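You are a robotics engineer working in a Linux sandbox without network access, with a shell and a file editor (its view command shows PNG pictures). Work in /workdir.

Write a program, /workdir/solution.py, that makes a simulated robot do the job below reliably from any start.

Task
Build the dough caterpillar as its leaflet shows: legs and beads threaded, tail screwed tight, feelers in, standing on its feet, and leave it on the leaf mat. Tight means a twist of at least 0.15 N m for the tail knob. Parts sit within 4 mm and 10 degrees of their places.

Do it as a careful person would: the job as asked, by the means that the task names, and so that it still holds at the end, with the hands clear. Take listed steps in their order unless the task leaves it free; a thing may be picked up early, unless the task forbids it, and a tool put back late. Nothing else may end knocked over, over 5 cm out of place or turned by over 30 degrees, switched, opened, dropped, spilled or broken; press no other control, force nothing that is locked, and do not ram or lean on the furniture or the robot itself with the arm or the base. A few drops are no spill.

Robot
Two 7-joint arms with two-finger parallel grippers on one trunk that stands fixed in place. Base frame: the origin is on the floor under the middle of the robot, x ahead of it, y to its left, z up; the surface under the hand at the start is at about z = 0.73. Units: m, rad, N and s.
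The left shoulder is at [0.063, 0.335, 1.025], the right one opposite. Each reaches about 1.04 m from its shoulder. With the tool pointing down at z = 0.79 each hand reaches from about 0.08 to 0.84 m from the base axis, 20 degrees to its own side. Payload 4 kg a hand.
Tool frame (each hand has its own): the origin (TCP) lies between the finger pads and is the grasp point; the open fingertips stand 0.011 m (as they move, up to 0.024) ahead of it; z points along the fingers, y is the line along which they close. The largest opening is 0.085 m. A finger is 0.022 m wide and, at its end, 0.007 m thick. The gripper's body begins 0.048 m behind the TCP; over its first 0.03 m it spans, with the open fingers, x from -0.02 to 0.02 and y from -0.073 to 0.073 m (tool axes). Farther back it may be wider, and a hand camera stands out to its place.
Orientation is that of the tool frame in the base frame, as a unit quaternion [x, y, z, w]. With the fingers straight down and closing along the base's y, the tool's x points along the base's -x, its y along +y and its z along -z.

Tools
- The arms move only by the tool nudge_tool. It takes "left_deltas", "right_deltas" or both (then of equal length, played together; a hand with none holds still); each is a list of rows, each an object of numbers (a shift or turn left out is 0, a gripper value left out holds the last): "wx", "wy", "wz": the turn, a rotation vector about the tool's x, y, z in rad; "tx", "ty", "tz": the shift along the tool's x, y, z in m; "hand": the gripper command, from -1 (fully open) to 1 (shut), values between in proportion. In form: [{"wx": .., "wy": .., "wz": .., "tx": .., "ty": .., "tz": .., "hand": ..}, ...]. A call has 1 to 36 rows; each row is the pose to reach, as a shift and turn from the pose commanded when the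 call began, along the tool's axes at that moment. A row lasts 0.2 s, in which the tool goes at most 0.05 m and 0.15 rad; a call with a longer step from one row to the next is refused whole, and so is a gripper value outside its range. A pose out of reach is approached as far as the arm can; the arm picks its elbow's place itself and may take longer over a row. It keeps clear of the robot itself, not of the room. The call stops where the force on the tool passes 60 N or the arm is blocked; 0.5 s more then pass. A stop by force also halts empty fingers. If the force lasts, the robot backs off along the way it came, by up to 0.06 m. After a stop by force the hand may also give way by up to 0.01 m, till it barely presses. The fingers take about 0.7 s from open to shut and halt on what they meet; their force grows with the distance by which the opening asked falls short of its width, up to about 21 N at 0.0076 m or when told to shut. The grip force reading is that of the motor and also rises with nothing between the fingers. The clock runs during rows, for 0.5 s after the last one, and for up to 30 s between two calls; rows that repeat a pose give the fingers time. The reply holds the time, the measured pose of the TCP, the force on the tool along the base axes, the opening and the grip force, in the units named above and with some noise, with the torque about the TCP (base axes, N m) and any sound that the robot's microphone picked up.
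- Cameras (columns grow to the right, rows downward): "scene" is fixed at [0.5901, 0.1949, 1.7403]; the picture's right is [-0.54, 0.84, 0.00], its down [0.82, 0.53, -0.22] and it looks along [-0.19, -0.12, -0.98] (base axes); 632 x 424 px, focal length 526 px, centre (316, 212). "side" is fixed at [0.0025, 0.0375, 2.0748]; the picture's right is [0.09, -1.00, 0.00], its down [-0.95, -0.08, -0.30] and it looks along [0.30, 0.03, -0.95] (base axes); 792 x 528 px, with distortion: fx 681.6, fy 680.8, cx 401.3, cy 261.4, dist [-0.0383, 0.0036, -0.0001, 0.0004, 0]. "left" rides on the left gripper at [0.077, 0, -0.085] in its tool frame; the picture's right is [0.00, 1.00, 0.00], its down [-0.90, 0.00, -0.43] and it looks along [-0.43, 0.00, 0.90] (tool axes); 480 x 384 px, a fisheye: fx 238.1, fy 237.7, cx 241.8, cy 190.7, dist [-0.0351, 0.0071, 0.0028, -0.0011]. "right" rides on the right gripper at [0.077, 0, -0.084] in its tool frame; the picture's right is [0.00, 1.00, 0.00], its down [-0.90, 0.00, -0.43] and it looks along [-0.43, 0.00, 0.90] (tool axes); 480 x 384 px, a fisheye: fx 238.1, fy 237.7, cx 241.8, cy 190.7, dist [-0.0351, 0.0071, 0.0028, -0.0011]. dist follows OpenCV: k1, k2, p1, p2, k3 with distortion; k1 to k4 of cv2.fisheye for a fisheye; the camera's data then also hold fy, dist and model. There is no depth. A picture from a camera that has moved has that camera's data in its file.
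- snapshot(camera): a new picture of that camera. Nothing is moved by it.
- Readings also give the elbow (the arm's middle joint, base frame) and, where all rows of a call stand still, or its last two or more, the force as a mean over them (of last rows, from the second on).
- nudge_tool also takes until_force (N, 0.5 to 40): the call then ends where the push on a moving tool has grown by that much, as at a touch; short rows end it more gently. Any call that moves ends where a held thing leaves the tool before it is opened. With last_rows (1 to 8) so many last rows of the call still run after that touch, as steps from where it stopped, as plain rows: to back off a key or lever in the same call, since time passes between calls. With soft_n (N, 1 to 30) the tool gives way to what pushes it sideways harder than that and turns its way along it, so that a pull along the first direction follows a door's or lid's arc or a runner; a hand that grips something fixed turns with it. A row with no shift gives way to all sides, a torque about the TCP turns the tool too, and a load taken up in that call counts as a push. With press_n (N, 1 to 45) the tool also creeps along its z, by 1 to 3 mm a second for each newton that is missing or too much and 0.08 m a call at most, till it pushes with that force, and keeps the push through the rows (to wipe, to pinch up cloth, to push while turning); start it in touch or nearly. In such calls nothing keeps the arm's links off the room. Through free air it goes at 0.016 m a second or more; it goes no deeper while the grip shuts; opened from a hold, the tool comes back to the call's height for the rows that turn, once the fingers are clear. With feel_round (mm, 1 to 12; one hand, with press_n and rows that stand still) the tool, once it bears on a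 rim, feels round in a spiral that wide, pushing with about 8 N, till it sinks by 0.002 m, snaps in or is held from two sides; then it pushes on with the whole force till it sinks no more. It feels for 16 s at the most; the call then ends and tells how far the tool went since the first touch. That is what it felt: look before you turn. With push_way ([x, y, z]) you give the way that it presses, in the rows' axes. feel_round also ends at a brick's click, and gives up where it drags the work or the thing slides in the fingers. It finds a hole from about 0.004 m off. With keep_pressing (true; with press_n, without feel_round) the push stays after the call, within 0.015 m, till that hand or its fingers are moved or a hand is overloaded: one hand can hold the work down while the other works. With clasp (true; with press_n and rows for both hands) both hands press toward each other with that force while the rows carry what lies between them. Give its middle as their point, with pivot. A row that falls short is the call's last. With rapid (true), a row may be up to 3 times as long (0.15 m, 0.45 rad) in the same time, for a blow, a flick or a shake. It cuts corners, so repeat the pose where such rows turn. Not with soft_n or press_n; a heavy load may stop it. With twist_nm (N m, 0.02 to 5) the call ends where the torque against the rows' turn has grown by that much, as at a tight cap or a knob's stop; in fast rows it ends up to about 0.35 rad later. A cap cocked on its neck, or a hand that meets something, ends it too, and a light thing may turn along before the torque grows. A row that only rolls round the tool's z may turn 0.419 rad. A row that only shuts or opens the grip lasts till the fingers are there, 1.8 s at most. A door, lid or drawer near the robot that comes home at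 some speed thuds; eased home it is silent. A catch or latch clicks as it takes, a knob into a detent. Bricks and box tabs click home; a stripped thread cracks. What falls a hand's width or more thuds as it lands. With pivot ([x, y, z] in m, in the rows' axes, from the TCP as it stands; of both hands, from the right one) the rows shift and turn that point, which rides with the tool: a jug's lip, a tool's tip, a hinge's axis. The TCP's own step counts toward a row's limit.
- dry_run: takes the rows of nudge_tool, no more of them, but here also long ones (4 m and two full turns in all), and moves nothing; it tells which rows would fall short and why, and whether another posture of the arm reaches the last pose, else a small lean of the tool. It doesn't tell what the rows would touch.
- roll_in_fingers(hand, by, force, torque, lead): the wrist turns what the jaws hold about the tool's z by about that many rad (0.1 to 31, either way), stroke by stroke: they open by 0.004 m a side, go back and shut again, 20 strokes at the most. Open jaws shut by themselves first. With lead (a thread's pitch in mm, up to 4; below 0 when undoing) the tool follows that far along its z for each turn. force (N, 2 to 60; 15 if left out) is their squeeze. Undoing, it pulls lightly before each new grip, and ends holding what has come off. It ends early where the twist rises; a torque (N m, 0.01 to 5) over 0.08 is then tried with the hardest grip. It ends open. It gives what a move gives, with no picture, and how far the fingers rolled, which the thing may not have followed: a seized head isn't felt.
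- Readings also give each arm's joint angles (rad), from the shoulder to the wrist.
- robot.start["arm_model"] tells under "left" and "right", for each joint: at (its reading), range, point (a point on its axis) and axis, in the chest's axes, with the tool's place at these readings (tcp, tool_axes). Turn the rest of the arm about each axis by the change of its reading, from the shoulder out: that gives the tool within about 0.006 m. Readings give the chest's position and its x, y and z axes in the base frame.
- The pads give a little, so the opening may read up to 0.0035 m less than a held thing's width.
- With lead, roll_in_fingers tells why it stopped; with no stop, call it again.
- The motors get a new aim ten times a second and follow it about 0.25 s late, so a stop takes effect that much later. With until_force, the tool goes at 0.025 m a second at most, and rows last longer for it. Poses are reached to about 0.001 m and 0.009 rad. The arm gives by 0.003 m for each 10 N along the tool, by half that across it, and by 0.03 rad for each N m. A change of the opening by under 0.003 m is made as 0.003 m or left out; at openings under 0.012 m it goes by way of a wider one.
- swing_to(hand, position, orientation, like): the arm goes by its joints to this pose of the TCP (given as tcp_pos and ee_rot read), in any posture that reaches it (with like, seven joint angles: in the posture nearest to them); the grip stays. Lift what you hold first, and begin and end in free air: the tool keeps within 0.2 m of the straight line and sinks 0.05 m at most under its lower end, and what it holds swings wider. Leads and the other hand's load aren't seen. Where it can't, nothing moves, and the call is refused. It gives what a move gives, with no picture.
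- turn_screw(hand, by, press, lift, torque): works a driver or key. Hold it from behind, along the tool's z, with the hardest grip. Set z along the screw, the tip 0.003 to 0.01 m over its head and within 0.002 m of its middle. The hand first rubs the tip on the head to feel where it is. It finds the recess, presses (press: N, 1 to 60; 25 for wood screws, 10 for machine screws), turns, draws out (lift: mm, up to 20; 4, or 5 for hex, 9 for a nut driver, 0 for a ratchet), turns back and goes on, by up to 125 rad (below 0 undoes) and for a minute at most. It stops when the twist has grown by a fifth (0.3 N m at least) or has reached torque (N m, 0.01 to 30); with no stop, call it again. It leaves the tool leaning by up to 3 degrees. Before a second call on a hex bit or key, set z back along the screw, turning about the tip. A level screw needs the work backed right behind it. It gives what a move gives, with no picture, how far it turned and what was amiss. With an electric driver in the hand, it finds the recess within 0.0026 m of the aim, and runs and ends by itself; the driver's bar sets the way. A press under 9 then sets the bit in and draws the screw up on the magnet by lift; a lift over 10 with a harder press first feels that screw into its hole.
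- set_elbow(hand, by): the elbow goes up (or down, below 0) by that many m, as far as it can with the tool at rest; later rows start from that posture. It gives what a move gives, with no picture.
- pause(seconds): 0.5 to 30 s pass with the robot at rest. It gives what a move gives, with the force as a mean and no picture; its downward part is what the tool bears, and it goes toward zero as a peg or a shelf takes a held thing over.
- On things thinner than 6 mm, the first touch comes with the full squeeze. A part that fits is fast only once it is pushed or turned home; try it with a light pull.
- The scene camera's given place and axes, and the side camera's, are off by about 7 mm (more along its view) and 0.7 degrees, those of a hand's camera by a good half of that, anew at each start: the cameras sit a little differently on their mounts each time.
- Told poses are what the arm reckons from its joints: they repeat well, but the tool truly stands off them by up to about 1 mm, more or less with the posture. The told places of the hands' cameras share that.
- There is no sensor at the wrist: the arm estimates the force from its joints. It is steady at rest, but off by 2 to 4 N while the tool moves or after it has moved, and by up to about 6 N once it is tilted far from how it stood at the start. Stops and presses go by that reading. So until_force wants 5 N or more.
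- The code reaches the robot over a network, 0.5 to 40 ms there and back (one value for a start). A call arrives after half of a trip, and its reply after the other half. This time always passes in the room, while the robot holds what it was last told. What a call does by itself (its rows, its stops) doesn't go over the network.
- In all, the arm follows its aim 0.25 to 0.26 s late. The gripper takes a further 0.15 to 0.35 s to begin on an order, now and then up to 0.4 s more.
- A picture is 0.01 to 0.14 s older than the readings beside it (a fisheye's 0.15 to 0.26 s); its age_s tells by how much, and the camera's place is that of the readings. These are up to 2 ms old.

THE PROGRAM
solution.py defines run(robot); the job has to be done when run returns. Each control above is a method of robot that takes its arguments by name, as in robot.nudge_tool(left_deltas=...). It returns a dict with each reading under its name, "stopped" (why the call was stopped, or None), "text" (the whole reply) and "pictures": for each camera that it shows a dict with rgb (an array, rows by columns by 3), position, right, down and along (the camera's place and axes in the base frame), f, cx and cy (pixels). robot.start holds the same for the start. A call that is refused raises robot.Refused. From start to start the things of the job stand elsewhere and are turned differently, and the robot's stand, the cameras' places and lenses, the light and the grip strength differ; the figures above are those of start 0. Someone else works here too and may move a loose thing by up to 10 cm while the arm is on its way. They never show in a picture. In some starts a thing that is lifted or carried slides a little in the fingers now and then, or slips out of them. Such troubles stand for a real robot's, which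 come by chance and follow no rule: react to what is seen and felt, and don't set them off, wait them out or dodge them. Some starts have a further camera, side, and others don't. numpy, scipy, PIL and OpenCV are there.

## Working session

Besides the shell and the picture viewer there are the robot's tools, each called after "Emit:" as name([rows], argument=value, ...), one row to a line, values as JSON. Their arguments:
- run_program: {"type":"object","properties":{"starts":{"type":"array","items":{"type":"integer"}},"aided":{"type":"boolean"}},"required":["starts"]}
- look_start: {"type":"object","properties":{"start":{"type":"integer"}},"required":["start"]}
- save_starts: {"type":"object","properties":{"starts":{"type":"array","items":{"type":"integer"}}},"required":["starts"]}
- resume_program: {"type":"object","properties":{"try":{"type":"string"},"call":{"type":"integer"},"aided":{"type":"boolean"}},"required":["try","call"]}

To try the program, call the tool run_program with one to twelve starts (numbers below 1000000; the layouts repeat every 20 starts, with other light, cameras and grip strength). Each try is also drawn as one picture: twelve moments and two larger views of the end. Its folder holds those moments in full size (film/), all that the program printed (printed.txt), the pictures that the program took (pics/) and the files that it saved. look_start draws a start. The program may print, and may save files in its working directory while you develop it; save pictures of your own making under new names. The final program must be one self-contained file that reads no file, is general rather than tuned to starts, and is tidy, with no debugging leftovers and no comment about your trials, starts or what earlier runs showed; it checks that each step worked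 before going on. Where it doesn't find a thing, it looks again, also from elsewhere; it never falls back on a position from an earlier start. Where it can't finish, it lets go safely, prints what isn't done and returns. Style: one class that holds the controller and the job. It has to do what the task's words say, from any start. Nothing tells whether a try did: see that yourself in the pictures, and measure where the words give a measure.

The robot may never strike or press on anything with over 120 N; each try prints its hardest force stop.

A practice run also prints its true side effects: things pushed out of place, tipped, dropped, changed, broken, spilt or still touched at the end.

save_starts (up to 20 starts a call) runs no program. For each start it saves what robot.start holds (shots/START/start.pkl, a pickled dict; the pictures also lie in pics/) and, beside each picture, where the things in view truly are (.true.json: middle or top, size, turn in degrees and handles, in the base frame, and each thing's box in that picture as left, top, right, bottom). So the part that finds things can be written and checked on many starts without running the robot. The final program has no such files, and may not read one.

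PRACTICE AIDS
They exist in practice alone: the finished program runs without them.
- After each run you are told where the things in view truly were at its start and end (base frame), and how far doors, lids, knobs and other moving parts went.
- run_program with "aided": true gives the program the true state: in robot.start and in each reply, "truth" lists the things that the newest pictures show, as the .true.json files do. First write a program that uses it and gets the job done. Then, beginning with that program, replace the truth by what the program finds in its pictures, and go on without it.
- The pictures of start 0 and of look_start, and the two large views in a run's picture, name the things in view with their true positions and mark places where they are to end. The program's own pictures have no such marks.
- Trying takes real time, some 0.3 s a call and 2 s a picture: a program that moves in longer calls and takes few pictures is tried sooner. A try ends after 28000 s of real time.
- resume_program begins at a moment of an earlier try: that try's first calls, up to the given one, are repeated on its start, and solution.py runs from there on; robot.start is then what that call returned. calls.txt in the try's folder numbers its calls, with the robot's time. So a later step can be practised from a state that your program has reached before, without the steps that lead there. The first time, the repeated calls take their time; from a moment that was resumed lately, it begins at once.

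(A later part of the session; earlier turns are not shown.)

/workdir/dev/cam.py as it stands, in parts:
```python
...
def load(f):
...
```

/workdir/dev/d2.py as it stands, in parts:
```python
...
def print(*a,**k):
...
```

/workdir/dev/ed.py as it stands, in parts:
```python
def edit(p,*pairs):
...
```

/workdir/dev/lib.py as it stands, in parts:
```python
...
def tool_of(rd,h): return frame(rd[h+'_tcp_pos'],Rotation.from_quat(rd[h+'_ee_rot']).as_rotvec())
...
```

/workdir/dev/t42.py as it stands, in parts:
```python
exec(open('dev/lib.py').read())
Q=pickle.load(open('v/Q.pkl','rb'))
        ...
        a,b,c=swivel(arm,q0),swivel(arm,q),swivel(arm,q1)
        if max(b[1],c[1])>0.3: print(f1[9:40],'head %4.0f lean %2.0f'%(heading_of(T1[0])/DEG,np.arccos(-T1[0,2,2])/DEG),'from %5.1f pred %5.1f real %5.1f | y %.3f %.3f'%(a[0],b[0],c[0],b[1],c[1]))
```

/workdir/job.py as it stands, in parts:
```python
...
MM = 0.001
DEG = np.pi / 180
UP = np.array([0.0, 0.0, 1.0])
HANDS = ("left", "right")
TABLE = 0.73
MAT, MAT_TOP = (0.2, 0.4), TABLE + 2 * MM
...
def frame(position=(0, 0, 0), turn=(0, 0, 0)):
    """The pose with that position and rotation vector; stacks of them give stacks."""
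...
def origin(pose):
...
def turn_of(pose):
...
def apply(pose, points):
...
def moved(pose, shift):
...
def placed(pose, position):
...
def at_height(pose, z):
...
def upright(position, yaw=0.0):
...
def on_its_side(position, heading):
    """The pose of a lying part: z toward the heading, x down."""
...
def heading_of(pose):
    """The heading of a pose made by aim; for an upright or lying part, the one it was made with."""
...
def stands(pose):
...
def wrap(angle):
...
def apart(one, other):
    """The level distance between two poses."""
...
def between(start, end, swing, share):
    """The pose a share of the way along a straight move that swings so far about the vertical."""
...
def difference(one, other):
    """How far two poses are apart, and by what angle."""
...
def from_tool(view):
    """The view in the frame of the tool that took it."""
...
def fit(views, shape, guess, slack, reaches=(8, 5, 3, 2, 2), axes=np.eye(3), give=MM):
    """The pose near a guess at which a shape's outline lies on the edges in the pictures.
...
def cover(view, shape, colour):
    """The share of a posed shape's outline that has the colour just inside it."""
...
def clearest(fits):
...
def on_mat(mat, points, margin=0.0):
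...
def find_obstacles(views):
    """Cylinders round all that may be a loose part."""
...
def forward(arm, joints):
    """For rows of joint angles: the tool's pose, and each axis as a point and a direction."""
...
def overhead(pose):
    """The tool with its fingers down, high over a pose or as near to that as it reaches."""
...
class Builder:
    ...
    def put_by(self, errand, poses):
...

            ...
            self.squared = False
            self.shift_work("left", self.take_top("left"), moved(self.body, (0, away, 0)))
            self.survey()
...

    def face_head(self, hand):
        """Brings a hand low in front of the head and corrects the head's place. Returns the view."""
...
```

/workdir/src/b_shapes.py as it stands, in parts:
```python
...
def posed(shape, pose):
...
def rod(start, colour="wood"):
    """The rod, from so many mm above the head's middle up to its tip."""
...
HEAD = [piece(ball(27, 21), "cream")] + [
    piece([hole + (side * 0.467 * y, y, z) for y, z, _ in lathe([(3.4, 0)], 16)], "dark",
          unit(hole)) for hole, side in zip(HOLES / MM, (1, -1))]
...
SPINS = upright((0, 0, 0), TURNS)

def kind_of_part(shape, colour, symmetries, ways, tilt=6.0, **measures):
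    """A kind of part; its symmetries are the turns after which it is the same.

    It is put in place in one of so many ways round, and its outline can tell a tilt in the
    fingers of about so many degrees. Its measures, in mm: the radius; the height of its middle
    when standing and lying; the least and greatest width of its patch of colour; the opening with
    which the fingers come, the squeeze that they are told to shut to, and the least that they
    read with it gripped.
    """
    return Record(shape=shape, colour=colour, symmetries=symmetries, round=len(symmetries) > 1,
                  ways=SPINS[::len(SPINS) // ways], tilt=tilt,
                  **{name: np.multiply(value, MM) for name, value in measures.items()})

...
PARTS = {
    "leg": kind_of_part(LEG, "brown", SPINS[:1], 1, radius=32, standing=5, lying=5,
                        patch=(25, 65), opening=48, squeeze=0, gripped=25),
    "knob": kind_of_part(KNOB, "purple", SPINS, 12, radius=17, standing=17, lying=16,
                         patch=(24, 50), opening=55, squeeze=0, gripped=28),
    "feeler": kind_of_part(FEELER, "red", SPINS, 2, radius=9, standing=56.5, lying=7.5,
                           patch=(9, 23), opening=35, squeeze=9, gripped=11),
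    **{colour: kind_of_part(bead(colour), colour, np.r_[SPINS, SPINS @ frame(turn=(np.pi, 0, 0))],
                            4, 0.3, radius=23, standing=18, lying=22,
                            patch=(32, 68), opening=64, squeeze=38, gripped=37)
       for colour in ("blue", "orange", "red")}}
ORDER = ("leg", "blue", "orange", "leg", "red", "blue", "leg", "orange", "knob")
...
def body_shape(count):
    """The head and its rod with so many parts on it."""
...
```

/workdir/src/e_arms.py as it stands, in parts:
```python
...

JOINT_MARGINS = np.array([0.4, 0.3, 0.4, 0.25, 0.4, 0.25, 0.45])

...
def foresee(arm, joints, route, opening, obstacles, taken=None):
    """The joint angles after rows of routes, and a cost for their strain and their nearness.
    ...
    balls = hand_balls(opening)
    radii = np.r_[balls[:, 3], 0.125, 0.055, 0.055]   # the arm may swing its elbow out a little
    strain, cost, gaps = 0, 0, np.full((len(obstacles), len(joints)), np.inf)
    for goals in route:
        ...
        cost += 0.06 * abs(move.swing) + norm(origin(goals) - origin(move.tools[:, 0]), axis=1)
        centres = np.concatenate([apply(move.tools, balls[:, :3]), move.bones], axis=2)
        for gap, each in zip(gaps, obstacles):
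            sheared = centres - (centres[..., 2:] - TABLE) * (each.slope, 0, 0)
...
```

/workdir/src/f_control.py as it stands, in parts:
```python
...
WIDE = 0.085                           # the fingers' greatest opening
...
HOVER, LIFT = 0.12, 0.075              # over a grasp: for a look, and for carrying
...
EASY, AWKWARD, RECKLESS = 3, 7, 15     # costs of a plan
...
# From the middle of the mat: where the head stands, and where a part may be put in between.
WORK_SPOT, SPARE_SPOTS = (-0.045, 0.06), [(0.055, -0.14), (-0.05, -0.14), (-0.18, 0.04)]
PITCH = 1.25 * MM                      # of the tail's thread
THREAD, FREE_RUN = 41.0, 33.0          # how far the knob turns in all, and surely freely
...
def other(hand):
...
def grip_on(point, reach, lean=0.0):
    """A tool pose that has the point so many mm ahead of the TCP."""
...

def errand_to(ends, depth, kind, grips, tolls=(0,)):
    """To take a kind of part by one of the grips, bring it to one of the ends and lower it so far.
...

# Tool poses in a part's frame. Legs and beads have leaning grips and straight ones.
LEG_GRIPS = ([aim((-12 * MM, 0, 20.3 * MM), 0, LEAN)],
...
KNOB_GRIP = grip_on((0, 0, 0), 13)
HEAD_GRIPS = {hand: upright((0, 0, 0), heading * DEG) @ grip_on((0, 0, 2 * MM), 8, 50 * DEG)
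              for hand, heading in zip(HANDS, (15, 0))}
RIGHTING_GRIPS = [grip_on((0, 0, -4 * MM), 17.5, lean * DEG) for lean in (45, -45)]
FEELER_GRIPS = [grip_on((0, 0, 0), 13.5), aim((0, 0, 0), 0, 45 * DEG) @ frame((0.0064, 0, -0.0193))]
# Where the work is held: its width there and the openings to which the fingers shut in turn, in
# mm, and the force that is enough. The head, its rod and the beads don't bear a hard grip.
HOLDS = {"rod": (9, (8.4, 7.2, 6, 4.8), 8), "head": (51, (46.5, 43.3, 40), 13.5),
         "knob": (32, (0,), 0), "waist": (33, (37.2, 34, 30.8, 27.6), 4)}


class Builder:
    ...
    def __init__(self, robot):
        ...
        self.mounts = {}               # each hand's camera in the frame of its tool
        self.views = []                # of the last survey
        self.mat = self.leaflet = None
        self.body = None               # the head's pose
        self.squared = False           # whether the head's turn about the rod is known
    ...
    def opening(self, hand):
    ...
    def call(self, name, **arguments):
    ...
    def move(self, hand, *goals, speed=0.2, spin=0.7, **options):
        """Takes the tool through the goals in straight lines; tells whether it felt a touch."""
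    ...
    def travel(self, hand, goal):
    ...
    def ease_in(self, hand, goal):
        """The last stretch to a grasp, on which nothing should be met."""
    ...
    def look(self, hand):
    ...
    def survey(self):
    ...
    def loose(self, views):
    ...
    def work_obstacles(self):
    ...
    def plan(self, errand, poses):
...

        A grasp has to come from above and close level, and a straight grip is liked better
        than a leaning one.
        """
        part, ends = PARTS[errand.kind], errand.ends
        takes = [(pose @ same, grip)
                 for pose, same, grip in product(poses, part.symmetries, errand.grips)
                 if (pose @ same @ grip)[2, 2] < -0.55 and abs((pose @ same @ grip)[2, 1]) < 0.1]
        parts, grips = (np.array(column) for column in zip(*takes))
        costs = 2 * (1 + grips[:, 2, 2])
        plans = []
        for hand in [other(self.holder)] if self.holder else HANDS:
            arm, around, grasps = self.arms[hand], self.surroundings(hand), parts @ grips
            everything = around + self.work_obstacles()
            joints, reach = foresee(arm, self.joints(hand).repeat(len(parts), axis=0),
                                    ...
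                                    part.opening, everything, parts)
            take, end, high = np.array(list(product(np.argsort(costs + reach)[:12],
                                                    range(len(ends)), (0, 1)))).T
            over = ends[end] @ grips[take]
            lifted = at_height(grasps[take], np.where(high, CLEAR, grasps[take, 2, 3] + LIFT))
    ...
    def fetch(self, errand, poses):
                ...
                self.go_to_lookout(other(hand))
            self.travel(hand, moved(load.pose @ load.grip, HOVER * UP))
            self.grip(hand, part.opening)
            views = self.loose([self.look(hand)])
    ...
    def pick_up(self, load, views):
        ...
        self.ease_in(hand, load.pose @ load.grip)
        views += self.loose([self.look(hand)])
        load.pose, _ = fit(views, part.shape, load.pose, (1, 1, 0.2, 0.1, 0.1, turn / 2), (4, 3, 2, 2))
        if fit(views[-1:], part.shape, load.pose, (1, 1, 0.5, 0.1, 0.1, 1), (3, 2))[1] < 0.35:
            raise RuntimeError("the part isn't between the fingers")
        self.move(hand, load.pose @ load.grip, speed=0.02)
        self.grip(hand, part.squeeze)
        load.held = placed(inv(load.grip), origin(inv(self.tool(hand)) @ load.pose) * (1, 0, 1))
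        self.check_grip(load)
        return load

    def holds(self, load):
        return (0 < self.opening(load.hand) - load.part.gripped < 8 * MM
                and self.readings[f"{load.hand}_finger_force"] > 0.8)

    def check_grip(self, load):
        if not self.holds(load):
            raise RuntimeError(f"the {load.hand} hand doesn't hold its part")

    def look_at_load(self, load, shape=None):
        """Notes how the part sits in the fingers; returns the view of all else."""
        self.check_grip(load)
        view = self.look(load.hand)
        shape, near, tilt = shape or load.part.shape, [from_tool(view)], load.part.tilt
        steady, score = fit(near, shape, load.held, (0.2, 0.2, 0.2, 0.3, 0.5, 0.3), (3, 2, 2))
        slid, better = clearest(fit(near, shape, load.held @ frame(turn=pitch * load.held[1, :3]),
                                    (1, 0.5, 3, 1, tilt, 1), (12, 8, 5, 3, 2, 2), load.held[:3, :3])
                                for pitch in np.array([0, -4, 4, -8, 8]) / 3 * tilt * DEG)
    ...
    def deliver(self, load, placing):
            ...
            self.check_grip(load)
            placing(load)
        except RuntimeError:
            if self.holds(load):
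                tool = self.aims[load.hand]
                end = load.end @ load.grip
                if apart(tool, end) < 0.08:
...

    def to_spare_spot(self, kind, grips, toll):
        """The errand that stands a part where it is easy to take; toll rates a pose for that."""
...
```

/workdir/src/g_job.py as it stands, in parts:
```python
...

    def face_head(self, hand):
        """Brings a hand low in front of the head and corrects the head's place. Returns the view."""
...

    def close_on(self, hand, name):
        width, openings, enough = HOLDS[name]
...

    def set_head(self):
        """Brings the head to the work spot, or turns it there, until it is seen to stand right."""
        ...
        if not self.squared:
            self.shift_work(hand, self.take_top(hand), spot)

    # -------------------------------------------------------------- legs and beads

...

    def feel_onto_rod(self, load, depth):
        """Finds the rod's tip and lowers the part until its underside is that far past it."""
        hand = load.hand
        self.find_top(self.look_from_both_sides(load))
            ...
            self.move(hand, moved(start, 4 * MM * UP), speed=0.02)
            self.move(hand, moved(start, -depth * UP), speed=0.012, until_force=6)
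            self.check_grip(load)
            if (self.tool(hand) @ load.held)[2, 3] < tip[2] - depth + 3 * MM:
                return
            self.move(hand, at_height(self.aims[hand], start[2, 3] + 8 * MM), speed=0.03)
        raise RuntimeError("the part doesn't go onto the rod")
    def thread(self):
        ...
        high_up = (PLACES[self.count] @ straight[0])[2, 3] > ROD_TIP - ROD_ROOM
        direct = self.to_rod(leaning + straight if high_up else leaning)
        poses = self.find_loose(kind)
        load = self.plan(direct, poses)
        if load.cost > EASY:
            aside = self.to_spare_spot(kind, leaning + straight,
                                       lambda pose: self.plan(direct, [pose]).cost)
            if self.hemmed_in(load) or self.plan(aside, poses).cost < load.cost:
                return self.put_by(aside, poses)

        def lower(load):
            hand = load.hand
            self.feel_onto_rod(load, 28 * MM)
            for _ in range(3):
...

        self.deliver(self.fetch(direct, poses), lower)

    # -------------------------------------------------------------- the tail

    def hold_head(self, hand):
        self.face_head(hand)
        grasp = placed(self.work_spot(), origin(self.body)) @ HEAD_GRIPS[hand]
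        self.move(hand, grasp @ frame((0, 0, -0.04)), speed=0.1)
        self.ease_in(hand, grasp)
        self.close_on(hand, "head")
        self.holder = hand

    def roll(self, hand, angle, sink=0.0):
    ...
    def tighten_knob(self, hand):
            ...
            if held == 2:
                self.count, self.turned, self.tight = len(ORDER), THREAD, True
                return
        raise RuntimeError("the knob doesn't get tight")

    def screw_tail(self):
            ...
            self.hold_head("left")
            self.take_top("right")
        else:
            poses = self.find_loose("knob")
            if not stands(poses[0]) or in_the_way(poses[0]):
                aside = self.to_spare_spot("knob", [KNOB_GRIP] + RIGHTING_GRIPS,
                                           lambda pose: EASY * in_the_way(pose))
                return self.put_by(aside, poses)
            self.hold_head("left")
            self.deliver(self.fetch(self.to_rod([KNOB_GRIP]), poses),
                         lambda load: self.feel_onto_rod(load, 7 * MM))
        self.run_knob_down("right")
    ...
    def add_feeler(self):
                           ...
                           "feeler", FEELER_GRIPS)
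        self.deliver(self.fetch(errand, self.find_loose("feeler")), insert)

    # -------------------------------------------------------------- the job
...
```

```bash
cd /workdir; cat > dev/t43.py <<'E'
exec(open('dev/lib.py').read())
from scipy.optimize import least_squares
Q=pickle.load(open('v/Q.pkl','rb'))
def fol(arm,joints,goals,real,w,pull,steps=20):
    start=forward(arm,joints)[0]; swing=wrap(heading_of(goals)-heading_of(start))
    for share in np.minimum(np.arange(1,steps+3)/steps,1):
        tool,points,axes=forward(arm,joints); wanted=between(start,goals,swing,share)
        error=np.c_[origin(wanted)-origin(tool),turn_of(wanted@inv(tool))]
        s=np.concatenate([np.cross(axes,origin(tool)[:,None]-points),axes],axis=2)
        ws=s*w[:,None]; d=s.swapaxes(1,2)@ws+1e-4*np.eye(6)
        joints=joints+(ws@np.linalg.solve(d,error[...,None]))[...,0]
    return joints
D={}
for h in HANDS:
    A=[]
    for (f0,q0,_,arm),(f1,q1,_,_) in zip(Q[h],Q[h][1:]):
        if f0[:17]!=f1[:17]: continue
        if 'survey' in f0 and ('_fetch-' in f1 or 'face_head' in f1 or 'take_top' in f1) and abs(q0[6]-q1[6])<2.8: A.append((q0,q1,f1))
    D[h]=(arm,np.array([a[0] for a in A]),np.array([a[1] for a in A]),[a[2] for a in A])
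def res(x):
    out=[]
    for h,(arm,q0,q1,_) in D.items():
        T0,T1=forward(arm,q0)[0],forward(arm,q1)[0]; q=q0
        for g in (overhead(T0),overhead(T1),T1): q=fol(arm,q,g,q1,np.exp(np.r_[0,x]),0)
        out.append((forward(arm,q)[1][:,3]-forward(arm,q1)[1][:,3])[:,1]*1000)
    return np.concatenate(out)
r=res(np.zeros(6)); print(len(r),np.percentile(abs(r),[50,75,90,100]))
s=least_squares(res,np.zeros(6),loss='soft_l1',f_scale=3,max_nfev=25); print(np.exp(s.x),np.percentile(abs(s.fun),[50,75,90,100]))
names=D['left'][3]+D['right'][3]; q1=np.r_[D['left'][2],D['right'][2]]
for i in np.argsort(-abs(r))[:100:6]: print(names[i][9:45],round(r[i]),round(s.fun[i]),q1[i].round(1))
E
python3 dev/t43.py
```

```text
156 [ 37.1389  53.4236  63.9226 131.0979]
[0.2407 0.7745 0.035  0.5114 0.3459 1.6007] [ 12.6327  26.943   37.1468 131.0345]
start3/snap_019_right_fetch-thread.p 131 131 [ 0.5  0.6 -0.2  2.   1.7  0.5  1. ]
start10/snap_010_right_fetch-thread. 68 36 [1.6 0.8 0.2 1.5 0.5 1.2 0.9]
start2/snap_007_left_face_head-find_ -65 -43 [1.6 0.8 0.6 2.3 1.4 0.5 0.3]
start12/snap_054_right_fetch-thread. 63 24 [ 0.   0.5 -0.   2.2 -0.7  1.  -0.5]
start9/snap_024_left_fetch-thread.pk -59 -32 [ 0.1  0.6  0.3  2.  -0.7  1.2 -0.4]
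start2/snap_017_left_fetch-thread.pk -56 -27 [-0.1  0.6 -0.1  2.  -0.6  1.1 -0.5]
start12/snap_047_right_fetch-thread. 54 30 [ 0.5  0.5  0.4  2.2 -1.3  1.  -0.6]
start12/snap_061_right_fetch-thread. 50 -5 [-0.   0.6 -0.6  2.2 -1.2  0.3 -0.9]
start3/snap_047_right_fetch-thread.p 44 -19 [-0.5  0.6 -0.5  2.1 -1.2  0.4 -0.9]
start12/snap_011_left_face_head-find -42 -17 [1.6 0.8 0.5 2.3 1.4 0.5 0.3]
start3/snap_011_left_face_head-find_ -40 -15 [1.6 0.8 0.6 2.2 1.4 0.5 0.3]
start14/snap_091_left_face_head-hold -39 -2 [1.6 0.8 0.6 2.2 1.4 0.5 0.3]
start6/snap_007_left_face_head-find_ -38 2 [1.6 0.8 0.6 2.3 1.4 0.5 0.3]
start9/snap_102_left_face_head-find_ -37 1 [1.6 0.8 0.6 2.2 1.4 0.5 0.3]
start3/snap_044_left_face_head-find_ -36 1 [1.6 0.8 0.6 2.2 1.4 0.5 0.3]
start9/snap_021_left_face_head-find_ -33 -1 [1.3 0.7 0.1 2.2 1.5 0.8 0.2]
start9/snap_040_right_fetch-put_by.p -18 -48 [ 0.7  0.3  0.5  2.2 -0.2  0.7  0. ]
```

```bash
cd /workdir; cat > dev/t44.py <<'E'
s=open('dev/t43.py').read(); exec(s[:s.index('def res')])
for h,(arm,q0,q1,names) in D.items():
    T0,T1=forward(arm,q0)[0],forward(arm,q1)[0]; q=q0
    for g in (overhead(T0),overhead(T1),T1): q=fol(arm,q,g,q1,np.ones(7),0)
    tool,pts,ax=forward(arm,q1); J=np.concatenate([np.cross(ax,origin(tool)[:,None]-pts),ax],axis=2).swapaxes(1,2)
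    n=np.linalg.svd(J)[2][:,-1]; n*=np.sign(n[:,2:3])
    e=(n*(q1-q)).sum(1); d=(n*(q1-q0)).sum(1); lean=np.arccos(-T1[:,2,2])/DEG
    for i in np.argsort(lean*10+heading_of(T1))[::5]: print(h,names[i][9:32],'head %4.0f lean %2.0f'%(heading_of(T1[i])/DEG,lean[i]),'err %.2f  n.(q1-q0) %.2f'%(e[i],d[i]))
E
python3 dev/t44.py
```

```text
left start10/snap_059_left_f head -175 lean  0 err 0.00  n.(q1-q0) 0.32
left start2/snap_057_left_fe head -177 lean  0 err -0.05  n.(q1-q0) 0.31
left start9/snap_124_left_fe head -115 lean  0 err -0.01  n.(q1-q0) 0.07
left start7/snap_086_left_fe head  -84 lean  0 err -0.01  n.(q1-q0) 0.01
left start14/snap_084_left_f head  -90 lean  0 err -0.01  n.(q1-q0) -0.02
left start10/snap_103_left_t head  -89 lean  0 err -0.03  n.(q1-q0) -0.04
left start7/snap_061_left_fe head  -33 lean  0 err 0.01  n.(q1-q0) -0.24
left start2/snap_017_left_fe head -122 lean 40 err -0.48  n.(q1-q0) -0.25
left start13/snap_024_left_f head  -91 lean 40 err -0.64  n.(q1-q0) -0.51
left start13/snap_037_left_f head  -91 lean 40 err -0.62  n.(q1-q0) -0.52
left start9/snap_091_left_fa head   15 lean 50 err 0.31  n.(q1-q0) 1.25
left start12/snap_082_left_f head   15 lean 50 err 0.12  n.(q1-q0) 1.15
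left start11/snap_021_left_f head   15 lean 50 err -0.33  n.(q1-q0) 1.01
left start3/snap_051_left_fa head   15 lean 50 err 0.33  n.(q1-q0) 1.24
left start9/snap_085_left_fa head   14 lean 50 err -0.11  n.(q1-q0) 1.22
left start2/snap_007_left_fa head   15 lean 50 err -0.85  n.(q1-q0) 0.59
left start9/snap_102_left_fa head   15 lean 50 err 0.30  n.(q1-q0) 1.25
left start13/snap_021_left_f head   15 lean 50 err 0.31  n.(q1-q0) 1.29
left start7/snap_011_left_fa head   15 lean 50 err 0.18  n.(q1-q0) 1.12
right start2/snap_031_right_f head -143 lean  0 err -0.01  n.(q1-q0) 0.42
right start3/snap_014_right_f head -124 lean  0 err -0.01  n.(q1-q0) 0.43
right start9/snap_086_right_f head   91 lean  0 err -0.03  n.(q1-q0) 0.05
right start14/snap_077_right_ head  178 lean  0 err 0.03  n.(q1-q0) 0.31
right start6/snap_010_right_f head  -14 lean 40 err 0.41  n.(q1-q0) 0.69
right start10/snap_017_right_ head  -32 lean 40 err 0.22  n.(q1-q0) 0.34
right start2/snap_043_right_f head  118 lean 40 err -0.52  n.(q1-q0) -0.51
right start9/snap_052_right_f head   90 lean 40 err -0.44  n.(q1-q0) -0.75
right start3/snap_047_right_f head   60 lean 40 err -0.39  n.(q1-q0) -0.37
right start10/snap_071_right_ head  121 lean 40 err -0.57  n.(q1-q0) -0.55
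right start10/snap_037_right_ head  149 lean 40 err -0.03  n.(q1-q0) 0.21
right start6/snap_050_right_f head  121 lean 40 err -0.55  n.(q1-q0) -0.46
right start11/snap_038_right_ head  150 lean 40 err -0.01  n.(q1-q0) 0.14
```

```bash
cd /workdir; cp -r src dev/src_039; grep -n -i "other arm" -B6 runs/029_start9/log.txt | cut -c1-200 | grep -v "fit \|held\|is_there" | head -24
```

```text
269-    look 87 [704s c412] right pick_up<fetch
272-      grip [707s c414] right pick_up 0.0 -> 0.0315 26.4
273-    look 88 [714s c418] right look_at_load<look_at_load
275:      [715s c419] nudge_tool look_from_both_sides<feel_onto_rod right [0.5258, 0.0976, 1.037] F [-1.2, 0.9, 1.7] w 0.0315 ['stopped in row 3 (left hand): the arm was blocked (arm near the other ar
276-      off [720s c420] deliver<screw_tail right [ 1.7 -0.7  0.8 -0.   0.2 -0.1] q [ 0.81  0.85  0.46  1.33 -0.39  1.05 -1.86]
277:PRINT [725s c423] Setback: stopped in row 3 (left hand): the arm was blocked (arm near the other arm); the commanded pose is now the measured one.
--
304-    look 98 [825s c475] right look_at_load<look_at_load
307-    look 99 [828s c478] right look_at_load<look_at_load
309:      [830s c480] nudge_tool feel_onto_rod<deliver right [0.4906, 0.0975, 1.0289] F [-1.3, 0.3, 0.8] w 0.0315 ['stopped in row 4 (left hand): the arm was blocked (arm near the other arm); the comm
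310:PRINT [840s c484] Setback: stopped in row 4 (left hand): the arm was blocked (arm near the other arm); the commanded pose is now the measured one.
```

```bash
cd /workdir; cat > dev/t45.py <<'E'
exec(open('dev/lib.py').read())
for f in sorted(glob.glob('runs/029_*/snap_*right_look_at_load*')+glob.glob('runs/027_*/snap_*right_look_at_load*')):
    p,rd,tr,st=pickle.load(open(f,'rb'))
    if st['holder']:
        P={h:forward(st['arms'][h],np.array([rd[h+'_joint angles']]))[1][0] for h in HANDS}
        seg=lambda P:np.concatenate([np.linspace(P[a],P[b],10) for a,b in((1,3),(3,5))])
        d=norm(seg(P['left'])[:,None]-seg(P['right'])[None],axis=2); i,j=np.unravel_index(d.argmin(),d.shape)
        print(f[5:25],'L',P['left'][3].round(2),'R',P['right'][3].round(2),'%.3f'%d.min(),i,j,'head %.0f'%(heading_of(tool_of(rd,'right'))/DEG),np.round(rd['left_joint angles'],1))
E
python3 dev/t45.py | awk 'NR%3==1'
```

```text
027_start1/snap_123_ L [ 0.14 -0.01  1.25] R [ 0.31 -0.11  1.28] 0.177 11 7 head 91 [ 1.3  1.   0.5  2.2  2.   0.5 -0.2]
027_start5/snap_086_ L [ 0.15 -0.01  1.25] R [ 0.3  -0.1   1.28] 0.166 11 8 head 91 [ 1.3  1.   0.5  2.2  2.   0.5 -0.2]
027_start8/snap_104_ L [ 0.15 -0.01  1.25] R [ 0.29 -0.08  1.27] 0.146 11 8 head 88 [ 1.3  1.   0.5  2.2  2.   0.5 -0.2]
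029_start12/snap_085 L [ 0.14 -0.02  1.25] R [ 0.3  -0.09  1.27] 0.164 11 7 head 91 [ 1.4  1.   0.5  2.2  2.   0.4 -0.2]
029_start14/snap_094 L [ 0.14 -0.02  1.25] R [ 0.31 -0.1   1.28] 0.177 11 7 head 90 [ 1.4  1.   0.5  2.2  2.   0.4 -0.2]
029_start2/snap_080_ L [ 0.14 -0.02  1.25] R [ 0.3  -0.09  1.27] 0.165 11 7 head 90 [ 1.4  1.   0.5  2.2  2.   0.5 -0.2]
029_start7/snap_078_ L [ 0.16 -0.    1.26] R [ 0.29 -0.08  1.27] 0.145 11 8 head 91 [ 1.3  1.   0.4  2.2  1.9  0.5 -0.1]
029_start9/snap_088_ L [ 0.15 -0.01  1.25] R [ 0.29 -0.09  1.28] 0.151 11 8 head 89 [ 1.3  1.   0.5  2.2  1.9  0.5 -0.1]
029_start9/snap_099_ L [ 0.14 -0.02  1.25] R [ 0.24 -0.09  1.32] 0.135 9 8 head 90 [ 1.4  1.   0.5  2.2  1.9  0.5 -0.1]
029_start9/snap_110_ L [ 0.14 -0.01  1.25] R [ 0.25 -0.09  1.32] 0.137 9 8 head 90 [ 1.3  1.   0.5  2.2  2.   0.5 -0.2]
```

```bash
cd /workdir; cat > dev/e40.py <<'E'
exec(open('/workdir/dev/ed.py').read())
edit('b_shapes.py',
('''def kind_of_part(shape, colour, symmetries, ways, tilt=6.0, **measures):
    """A kind of part; its symmetries are the turns after which it is the same.

    It is put in place in one of so many ways round, and its outline can tell a tilt in the
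    fingers of about so many degrees. Its measures, in mm: the radius; the height of its middle
    when standing and lying; the least and greatest width of its patch of colour; the opening with
    which the fingers come, the squeeze that they are told to shut to, and the least that they
    read with it gripped.
    """
    return Record(shape=shape, colour=colour, symmetries=symmetries, round=len(symmetries) > 1,
                  ways=SPINS[::len(SPINS) // ways], tilt=tilt,
''','''def kind_of_part(shape, colour, symmetries, ways, soft=False, **measures):
    """A kind of part; its symmetries are the turns after which it is the same.

    It is put in place in one of so many ways round. Its measures, in mm: the radius; the height
    of its middle when standing and lying; the least and greatest width of its patch of colour;
    the opening with which the fingers come, the squeezes that they may be told to shut to, and
    the least that they read with it gripped.
    """
    return Record(shape=shape, colour=colour, symmetries=symmetries, round=len(symmetries) > 1,
                  ways=SPINS[::len(SPINS) // ways], soft=soft,
'''),
('squeeze=0, gripped=25','squeezes=[0], gripped=25'),('squeeze=0, gripped=28','squeezes=[0], gripped=28'),
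('squeeze=9, gripped=11','squeezes=[9], gripped=11'),
('4, 0.3, radius=23','4, soft=True, radius=23'),('squeeze=38, gripped=37','squeezes=[41, 40], gripped=37'))
edit('e_arms.py',
('''    radii = np.r_[balls[:, 3], 0.125, 0.055, 0.055]   # the arm may swing its elbow out a little
''','''    radii = np.r_[balls[:, 3], 0.095, 0.055, 0.055]   # with the elbow and the wrist's joints
'''),
('''        centres = np.concatenate([apply(move.tools, balls[:, :3]), move.bones], axis=2)
''','''        move.bones[:, :, 0, :2] -= 0.1 * move.tools[..., :2, 2]   # the elbow leans with the hand
        centres = np.concatenate([apply(move.tools, balls[:, :3]), move.bones], axis=2)
'''),
('''WORK_SPOT, SPARE_SPOTS = (-0.045, 0.06), [(0.055, -0.14), (-0.05, -0.14), (-0.18, 0.04)]
''','''WORK_SPOT = (-0.045, 0.06)
SPARE_SPOTS = [(0.055, -0.14), (-0.05, -0.14), (-0.18, 0.04), (-0.16, -0.16)]
''') if 0 else ('JOINT_MARGINS =','JOINT_MARGINS ='))
edit('f_control.py',
('''WORK_SPOT, SPARE_SPOTS = (-0.045, 0.06), [(0.055, -0.14), (-0.05, -0.14), (-0.18, 0.04)]
''','''WORK_SPOT = (-0.045, 0.06)
SPARE_SPOTS = [(0.055, -0.14), (-0.05, -0.14), (-0.18, 0.04), (-0.16, -0.16)]
'''),
('''def errand_to(ends, depth, kind, grips, tolls=(0,)):''','''def workable(tool):
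    """Whether the tool comes from above and closes level."""
    return tool[2, 2] < -0.55 and abs(tool[2, 1]) < 0.25


def errand_to(ends, depth, kind, grips, tolls=(0,)):'''),
('''HEAD_GRIPS = {hand: upright((0, 0, 0), heading * DEG) @ grip_on((0, 0, 2 * MM), 8, 50 * DEG)
              for hand, heading in zip(HANDS, (15, 0))}
''','''HEAD_GRIP = grip_on((0, 0, 2 * MM), 8, 50 * DEG)
FACING = {"left": 15 * DEG, "right": 0.0}      # the heading with which a hand faces the head
STAND_OFF = frame((0, 0, -0.11))               # from the grip on the head to a look at it
'''),
('''HOLDS = {"rod": (9, (8.4, 7.2, 6, 4.8), 8), "head": (51, (46.5, 43.3, 40), 13.5),
         "knob": (32, (0,), 0), "waist": (33, (37.2, 34, 30.8, 27.6), 4)}
''','''HOLDS = {"head": (51, (45, 41.5), 11), "knob": (32, (0,), 0),
         "waist": (33, (37.2, 34, 30.8, 27.6), 4)}
'''),
("The head, its rod and the beads don't bear a hard grip.","The head and the beads don't bear a hard grip."),
('''        self.views = []                # of the last survey
''','''        self.views = []                # of the last survey
        self.tried = []                # the grasps begun since a part was last delivered
'''),
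('''        A grasp has to come from above and close level, and a straight grip is liked better
        than a leaning one.
        """
        part, ends = PARTS[errand.kind], errand.ends
        takes = [(pose @ same, grip)
                 for pose, same, grip in product(poses, part.symmetries, errand.grips)
                 if (pose @ same @ grip)[2, 2] < -0.55 and abs((pose @ same @ grip)[2, 1]) < 0.1]
        parts, grips = (np.array(column) for column in zip(*takes))
        costs = 2 * (1 + grips[:, 2, 2])
        plans = []
        for hand in [other(self.holder)] if self.holder else HANDS:
            arm, around, grasps = self.arms[hand], self.surroundings(hand), parts @ grips
''','''        A straight grip is liked better than a leaning one, and a new grasp better than one that
        closes along the same line as one that has failed.
        """
        part, ends = PARTS[errand.kind], errand.ends
        takes = [(pose @ same, grip)
                 for pose, same, grip in product(poses, part.symmetries, errand.grips)
                 if workable(pose @ same @ grip) and any(map(workable, ends @ grip))]
        if not takes:
            raise RuntimeError(f"no grip suits the {errand.kind} as it lies")
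        parts, grips = (np.array(column) for column in zip(*takes))
        grasps, plans = parts @ grips, []
        costs = 2 * (1 + grips[:, 2, 2]) + sum(
            2 * (apart(grasps, failed) < 0.03) * (grasps[:, :3, 1] @ failed[:3, 1]) ** 4
            for failed in self.tried)
        for hand in [other(self.holder)] if self.holder else HANDS:
            arm, around = self.arms[hand], self.surroundings(hand)
'''),
('''            take, end, high = np.array(list(product(np.argsort(costs + reach)[:12],
                                                    range(len(ends)), (0, 1)))).T
''','''            choices = product(np.argsort(costs + reach)[:12], range(len(ends)), (0, 1))
            take, end, high = np.transpose([(take, end, high) for take, end, high in choices
                                            if workable(ends[end] @ grips[take])])
'''),
('''            self.travel(hand, moved(load.pose @ load.grip, HOVER * UP))
''','''            self.tried.append(load.pose @ load.grip)
            self.travel(hand, moved(load.pose @ load.grip, HOVER * UP))
'''),
('''        views += self.loose([self.look(hand)])
        load.pose, _ = fit(views, part.shape, load.pose, (1, 1, 0.2, 0.1, 0.1, turn / 2), (4, 3, 2, 2))
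        if fit(views[-1:], part.shape, load.pose, (1, 1, 0.5, 0.1, 0.1, 1), (3, 2))[1] < 0.35:
            raise RuntimeError("the part isn't between the fingers")
        self.move(hand, load.pose @ load.grip, speed=0.02)
        self.grip(hand, part.squeeze)
        load.held = placed(inv(load.grip), origin(inv(self.tool(hand)) @ load.pose) * (1, 0, 1))
        self.check_grip(load)
        return load

    def holds(self, load):
        return (0 < self.opening(load.hand) - load.part.gripped < 8 * MM
                and self.readings[f"{load.hand}_finger_force"] > 0.8)

    def check_grip(self, load):
        if not self.holds(load):
            raise RuntimeError(f"the {load.hand} hand doesn't hold its part")

    def look_at_load(self, load, shape=None):
        """Notes how the part sits in the fingers; returns the view of all else."""
        self.check_grip(load)
        view = self.look(load.hand)
        shape, near, tilt = shape or load.part.shape, [from_tool(view)], load.part.tilt
''','''        near = self.loose([self.look(hand)])   # from here a neighbour may hide the part
        pose, _ = fit(views + near, part.shape, load.pose, (1, 1, 0.2, 0.1, 0.1, turn / 2),
                      (4, 3, 2, 2))
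        if fit(near, part.shape, pose, (1, 1, 0.5, 0.1, 0.1, 1), (3, 2))[1] > 0.35:
            load.pose = pose
            self.move(hand, pose @ load.grip, speed=0.02)
        for attempt, squeeze in enumerate(part.squeezes):
            if attempt:
                self.grip(hand, part.opening)
            self.grip(hand, squeeze)
            if self.grip_force(hand) > 0.75 and self.spans(load):
                position = origin(inv(self.tool(hand)) @ load.pose) * (1, 0, 1)
                load.held = placed(inv(load.grip), position)
                return load
        raise RuntimeError(f"the {hand} hand doesn't get hold of its part")

    def grip_force(self, hand):
        """The mean force of the fingers, once they have come to rest."""
        forces = []
        for _ in range(4):
            self.call("pause", seconds=0.5)
            forces.append(self.readings[f"{hand}_finger_force"])
        return np.mean(forces[1:])

    def spans(self, load):
        return 0 < self.opening(load.hand) - load.part.gripped < 8 * MM

    def holds(self, load, view):
        """Whether the part is in the fingers; a soft one doesn't halt them, and has to be seen."""
        part = load.part
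        return self.spans(load) and (
            not part.soft or cover(view, posed(part.shape, view.tool @ load.held), part.colour) > 0.3)

    def look_at_load(self, load, shape=None):
        """Notes how the part sits in the fingers; returns the view of all else."""
        view = self.look(load.hand)
        if not self.holds(load, view):
            raise RuntimeError(f"the {load.hand} hand has lost its part")
        shape, near = shape or load.part.shape, [from_tool(view)]
        tilt = 0.3 if load.part.soft else 6    # the outline of a bead hardly tells one
'''),
('''(1, 0.5, 3, 1, tilt, 1), (12, 8, 5, 3, 2, 2), load.held[:3, :3])''','''(1, 0.5, 3, 1, tilt, 1), (14, 8, 5, 3, 2, 2), load.held[:3, :3])'''),
('''            self.check_grip(load)
            placing(load)
        except RuntimeError:
            if self.holds(load):
''','''            placing(load)
            self.tried = []
        except RuntimeError:
            if self.holds(load, self.look(load.hand)):
'''))
s=open('/workdir/src/f_control.py').read()
s=s[:s.index('    def to_spare_spot(')]+'''    def spare_places(self, kind, poses):
        """The poses in which a part can be put by; one that lies may also be laid another way."""
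        part = PARTS[kind]
        ways = [] if kind == "feeler" else [frame(part.standing * UP)]
        if not all(map(stands, poses)):
            ways += [on_its_side(part.lying * UP, heading * DEG) for heading in (-90, -135, 180)]
        things = find_obstacles(self.loose(self.views)) + self.work_obstacles()
        places = []
        for x, y in SPARE_SPOTS:
            spot = self.mat @ frame((x, y, 0))
            point = origin(spot)
            if all(norm((np.clip(point, each.low, each.high) - point)[:2]) > each.radius + 0.04
                   for each in things):
                spot = at_height(spot, MAT_TOP if on_mat(self.mat, point[None]) else TABLE)
                places += [spot @ way for way in ways]
        return places

    def hemmed_in(self, load):
        return (load.cost - load.toll > AWKWARD and stands(self.body)
                and apart(load.pose, self.body) < 0.16)

    def put_by(self, errand, poses):
        """Takes a part to a spare place; where the work is in the way, that is moved first."""
        def stand(load):
            self.look_at_load(load)
            self.set_down(load, moved(load.end, -errand.depth * UP))

        load = self.plan(errand, poses)
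        away = np.copysign(0.09, self.body[1, 3] - load.pose[1, 3])
        if self.hemmed_in(load) and self.move_work(moved(self.body, (0, away, 0))):
            self.survey()
        self.deliver(self.fetch(errand, poses), stand)

    def bring(self, errand, grips, placing):
        """Runs an errand, unless the part had better be put by first, with one of those grips."""
        kind, poses = errand.kind, self.find_loose(errand.kind)
        load, places = self.plan(errand, poses), self.spare_places(kind, poses)
        if load.cost > EASY and places:
            tolls = [self.plan(errand, [place]).cost for place in places]
            aside = errand_aside(places, kind, grips, tolls)
            if self.hemmed_in(load) or self.plan(aside, poses).cost < load.cost:
                return self.put_by(aside, poses)
        self.deliver(self.fetch(errand, poses), placing)
'''
s=s.replace('''# Tool poses in a part's frame.''','''def errand_aside(places, kind, grips, tolls):
    """To put a part by in one of the places; one that lies may also be taken straight from above."""
    reach = max(12, 25 - PARTS[kind].lying / MM)
    across = [grip_on((0, 0, 0), reach, lean * DEG) for lean in (90, -90)]
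    return errand_to([moved(place, LIFT * UP) for place in places], LIFT, kind, grips + across, tolls)


# Tool poses in a part's frame.''')
open('/workdir/src/f_control.py','w').write(s)

s=open('/workdir/src/g_job.py').read()
a,b=s.index('    def face_head('),s.index('    def close_on(')
s=s[:a]+'''    def on_head(self, heading):
        """The tool's pose when it grips the standing head with that heading."""
        return upright(origin(self.body), heading) @ HEAD_GRIP

    def face_head(self, hand, heading):
        """Brings a hand low before the head and corrects the head's place. Returns the view."""
        self.travel(hand, self.on_head(heading) @ STAND_OFF)
        view = self.look(hand)
        self.body, score = fit([view], body_shape(self.count), self.body, (1, 3, 0.5, 0.1, 0.1, 0.1),
                               axes=upright((0, 0, 0), heading)[:3, :3])
        if score < 0.45:
            raise RuntimeError("the head isn't where it was")
        return view

    def find_turn(self, hand):
        """Finds how the head is turned about its rod; holes that don't show face elsewhere."""
        view = self.face_head(hand, FACING[hand])
        guesses = upright(origin(self.body), np.arange(-40, 41, 5) * DEG)
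        body, score = clearest(fit([view], HEAD[1:], guess, (0.1, 0.1, 0.7, 0.1, 0.1, 4), (4, 2, 2))
                               for guess in guesses)
        self.body = upright(origin(self.body), heading_of(body) if score > 0.65 else 65 * DEG)

    def take_head(self, hand, heading):
        """Grips the standing head, with the elbow up and clear of the other arm."""
        self.face_head(hand, heading)
        self.move(hand, self.on_head(heading) @ frame((0, 0, -0.04)), speed=0.1)
        self.ease_in(hand, self.on_head(heading))
        self.call("set_elbow", hand=hand, by=0.07)
        self.close_on(hand, "head")
        return inv(self.body) @ self.on_head(heading)

    def take_knob(self, hand):
        """Grips the knob on the standing rod. Returns the grip."""
        grip = upright((0, 0, 0), -np.pi / 2 * (hand == "left")) @ self.tail_place() @ KNOB_GRIP
        over = moved(grip, 0.06 * UP)
        self.travel(hand, self.body @ over)
        self.grip(hand, PARTS["knob"].opening + 7 * MM)
        self.find_top([self.look(hand)])
        self.move(hand, self.body @ over)
        self.ease_in(hand, self.body @ grip)
        self.close_on(hand, "knob")
        return grip

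'''+s[b:]
a,b=s.index('    def set_head('),s.index('    # -------------------------------------------------------------- legs and beads')
s=s[:a]+'''    def move_work(self, goal):
        """Takes the standing work by its head to another place, if there is room for a hand."""
        self.rest()
        most = 45 if self.count else 165    # farther round, the feet are in the fingers' way
        headings = heading_of(self.body) + np.arange(-most, most + 1, 15) * DEG
        grasps = self.on_head(headings)
        ends = goal @ inv(self.body) @ grasps
        route = [overhead(grasps @ STAND_OFF), grasps @ STAND_OFF, grasps,
                 ends, ends @ STAND_OFF, overhead(ends @ STAND_OFF)]
        cost, hand, heading = min(
            (cost, hand, heading) for hand in HANDS for cost, heading in zip(
                foresee(self.arms[hand], self.joints(hand).repeat(len(grasps), axis=0), route,
                        WIDE, self.surroundings(hand))[1], headings))
        if cost < AWKWARD:
            self.squared = False
            self.shift_work(hand, self.take_head(hand, heading), goal)
        return cost < AWKWARD

    def set_head(self):
        """Brings the head to the work spot, or turns it there, until it is seen to stand right."""
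        spot = self.work_spot()
        hand = "left" if self.body[1, 3] > 0 else "right"
        self.find_turn(hand)
        distance, angle = difference(self.body, spot)
        if distance < 0.02 and angle < (45 if self.tight else 12) * DEG:
            self.squared = True
        elif self.tight:
            self.rest()
            self.shift_work(hand, self.take_knob(hand), spot)
        elif not self.move_work(spot):
            self.squared = angle < 45 * DEG

'''+s[b:]
open('/workdir/src/g_job.py','w').write(s)
edit('g_job.py',
('''    def feel_onto_rod(self, load, depth):
        """Finds the rod's tip and lowers the part until its underside is that far past it."""
''','''    def sinks(self, load, level):
        """Lowers the part; tells whether it got to that level, or was halted or slid instead."""
        rest = (self.aims[load.hand] @ load.held)[2, 3] - level
        self.move(load.hand, moved(self.aims[load.hand], -rest * UP), speed=0.012, until_force=6)
        self.look_at_load(load)
        return (self.tool(load.hand) @ load.held)[2, 3] < level + 3 * MM

    def feel_onto_rod(self, load, depths):
        """Finds the rod's tip and lowers the part, by stages, so many mm past it."""
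'''),
('''            self.move(hand, moved(start, -depth * UP), speed=0.012, until_force=6)
            self.check_grip(load)
            if (self.tool(hand) @ load.held)[2, 3] < tip[2] - depth + 3 * MM:
                return
''','''            if all(self.sinks(load, tip[2] - depth * MM) for depth in depths):
                return
'''),
('''        direct = self.to_rod(leaning + straight if high_up else leaning)
        poses = self.find_loose(kind)
        load = self.plan(direct, poses)
        if load.cost > EASY:
            aside = self.to_spare_spot(kind, leaning + straight,
                                       lambda pose: self.plan(direct, [pose]).cost)
            if self.hemmed_in(load) or self.plan(aside, poses).cost < load.cost:
                return self.put_by(aside, poses)
''',''),
('self.feel_onto_rod(load, 28 * MM)','self.feel_onto_rod(load, (6, 27))'),
('''        self.deliver(self.fetch(direct, poses), lower)
''','''        self.bring(self.to_rod(leaning + straight if high_up else leaning), leaning + straight, lower)
'''),
('''    def hold_head(self, hand):
        self.face_head(hand)
        grasp = placed(self.work_spot(), origin(self.body)) @ HEAD_GRIPS[hand]
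        self.move(hand, grasp @ frame((0, 0, -0.04)), speed=0.1)
        self.ease_in(hand, grasp)
        self.close_on(hand, "head")
        self.holder = hand
''','''    def hold_head(self, hand):
        self.take_head(hand, FACING[hand])
        self.holder = hand
'''),
('''                self.count, self.turned, self.tight = len(ORDER), THREAD, True
''','''                self.count, self.turned, self.tight = len(ORDER), THREAD, True
                self.squared = False    # the head may have turned in the hand that holds it
'''),
('self.take_top("right")','self.take_knob("right")'),('self.take_top(hand),','self.take_knob(hand),'),
('''            if not stands(poses[0]) or in_the_way(poses[0]):
                aside = self.to_spare_spot("knob", [KNOB_GRIP] + RIGHTING_GRIPS,
                                           lambda pose: EASY * in_the_way(pose))
                return self.put_by(aside, poses)
''','''            places = self.spare_places("knob", poses)
            if places and (not stands(poses[0]) or in_the_way(poses[0])):
                tolls = [EASY * (in_the_way(place) + (not stands(place))) for place in places]
                grips = [KNOB_GRIP] + RIGHTING_GRIPS
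                return self.put_by(errand_aside(places, "knob", grips, tolls), poses)
'''),
('self.feel_onto_rod(load, 7 * MM)','self.feel_onto_rod(load, (7,))'),
('''        self.deliver(self.fetch(errand, self.find_loose("feeler")), insert)
''','''        self.bring(errand, FEELER_GRIPS, insert)
'''))
E
python3 dev/e40.py; grep -n "check_grip\|take_top\|HEAD_GRIPS\|to_spare_spot\|\.tilt" src/*; cat dev/t22.py | head -40; cat dev/t9.py | head -30
```

```text
exec(open('dev/t9.py').read().split("if __name__=='__main__':\n    for s in map")[0])
for seed in map(int,sys.argv[1:]):
    r=np.random.default_rng(seed); count=r.choice([0,3,6,6,1,4,7,8])
    def where(kind):
        while True:
            d=r.uniform(0.055,0.16); a=r.uniform(0,6.28); p=np.array([0.49,0.1,0])+d*toward(a)
            if p[0]<0.62: break
        part=PARTS[kind]; yaw=r.uniform(-3.14,3.14)
        if kind!='leg' and r.random()<0.6: return on_its_side(p+(MAT_TOP+part.lying)*UP,yaw)
        return upright(p+(MAT_TOP+part.standing)*UP,yaw)
    trial(seed%20,(count,where),7)
exec(open('dev/t7.py').read().split("if __name__=='__main__':\n  for s in range(20):\n    b,tr=fake(s); b.body=b.work_spot(); items")[0])
class Stop(Exception): pass
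def explain(b,p,depth):
    arm=b.arms[p.hand]; G=p.pose@p.grip; around=b.surroundings(p.hand); ev=around+b.work_obstacles(); over=p.end@p.grip
    q=b.joints(p.hand); out=f'    {p.hand} part {origin(p.pose)[:2].round(3)} grasp heading {heading_of(G)/DEG:.0f} end heading {heading_of(over)/DEG:.0f} cost {p.cost:.1f}:'
    for name,route,op,obs in (('reach',[overhead(G),moved(G,HOVER*UP),G],p.part.opening,ev),('carry',p.route,p.part.gripped,ev),('lower',[over,moved(over,-depth*UP)],p.part.gripped,around)):
        route=[r[None] for r in route]; q2,base=foresee(arm,q,route,op,[],p.pose[None]); qq=q; st=0
        for r in route: m=follow(arm,qq,r); qq=m.joints; st=max(st,m.strain[0])
        out+=f'\n       {name} base {base[0]:.1f} strain {st:.2f} q {qq[0].round(1)}'
        for o in obs:
            c=foresee(arm,q,route,op,[o],p.pose[None])[1][0]-base[0]
            if c>0.15: out+=f' [{o.low[:2].round(2)} z{o.high[2]:.2f} r{o.radius:.3f}: {c:.1f} gap {15*(1-np.sqrt(c/3)):.0f}]'
        q=q2
    print(out)

def trial(s,drop=None,verbose=True):
    b,tr=fake(s); b.body=b.work_spot(); items=items_of(s,tr)
    ly=([t['centre'][1] for t in tr if 'leaflet' in t['name']]+[0.06])[0]
    b.leaflet=obstacle((0.645,2),(ly-0.22,ly+0.22),(0,0.995),slope=0.72)
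    job.find_obstacles=lambda v:[obstacle(*c[:2],(0,TABLE+PARTS[k].standing+PARTS[k].lying),PARTS[k].radius) for k,p,c in items]
    out=[]; t0=time.time()
    def fetch(e,poses):
        b.p=b.plan(e,poses); b.kind=e.kind
        if b.p.cost-b.p.toll>verbose: print(s,'count',b.count); explain(b,b.p,e.depth)
        raise Stop
    def shift(h,g,goal): b.body=goal; out.append('SHIFT')
    b.take_top=lambda h:None; b.shift_work=shift; b.survey=lambda:None
    b.fetch=fetch; b.find_loose=lambda kind:[p for k,p,c in items if k==kind]; b.hold_head=lambda h:setattr(b,'holder',h)
    while len(b.feelers)<2 and len(out)<22:
        try: (b.thread if b.count<8 else b.screw_tail if b.count<9 else b.add_feeler)()
```

```bash
cd /workdir; sed -n '30,60p' dev/t9.py; grep -n "def fake" -A16 dev/t7.py
```

```text
        try: (b.thread if b.count<8 else b.screw_tail if b.count<9 else b.add_feeler)()
        except Stop: pass
        b.holder=None
        if b.count<9: b.body=b.work_spot()
        p=b.p; items[:]=[it for it in items if apart(it[1],p.pose)>1e-4]
        staged=p.end[2,3]<0.85 and b.count<9
        tag=''
        if drop and drop[0]==b.count:
            P=drop[1](b.kind); drop=None; tag=f'DROP({P[0,3]:.2f},{P[1,3]:.2f},{heading_of(P)/DEG:.0f}{"" if stands(P) else "L"})'
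            items.append([b.kind,P,origin(P)+0.01*(b.kind=='leg')*P[:3,0]])
        elif staged: P=moved(p.end,-LIFT*UP); items.append([b.kind,P,origin(P)+(0.01*(b.kind=='leg'),0,0)]); tag='>'+'ACB'[np.argmin([norm(origin(P)[:2]-origin(b.mat)[:2]-q) for q in SPARE_SPOTS])]
        elif b.count<9:
            b.count+=1
            if b.count==9: b.body=b.mat@on_its_side((0,0.122,0.034),-np.pi/2)
        else: b.feelers.append(min({0,1}-set(b.feelers),key=lambda h:b.feeler_place(h)[0,3]))
        out.append(f"{b.kind[0].upper()}{p.hand[0]}{'/' if p.grip[2,2]>-.95 else '|'}{'H' if p.route[0][2,3]>1 else ''}{p.cost-p.toll:.1f}{tag}")
    print(s,' '.join(out),round(time.time()-t0),flush=True)
if __name__=='__main__':
    for s in map(int,sys.argv[1:]): trial(s,None,4.5)
```

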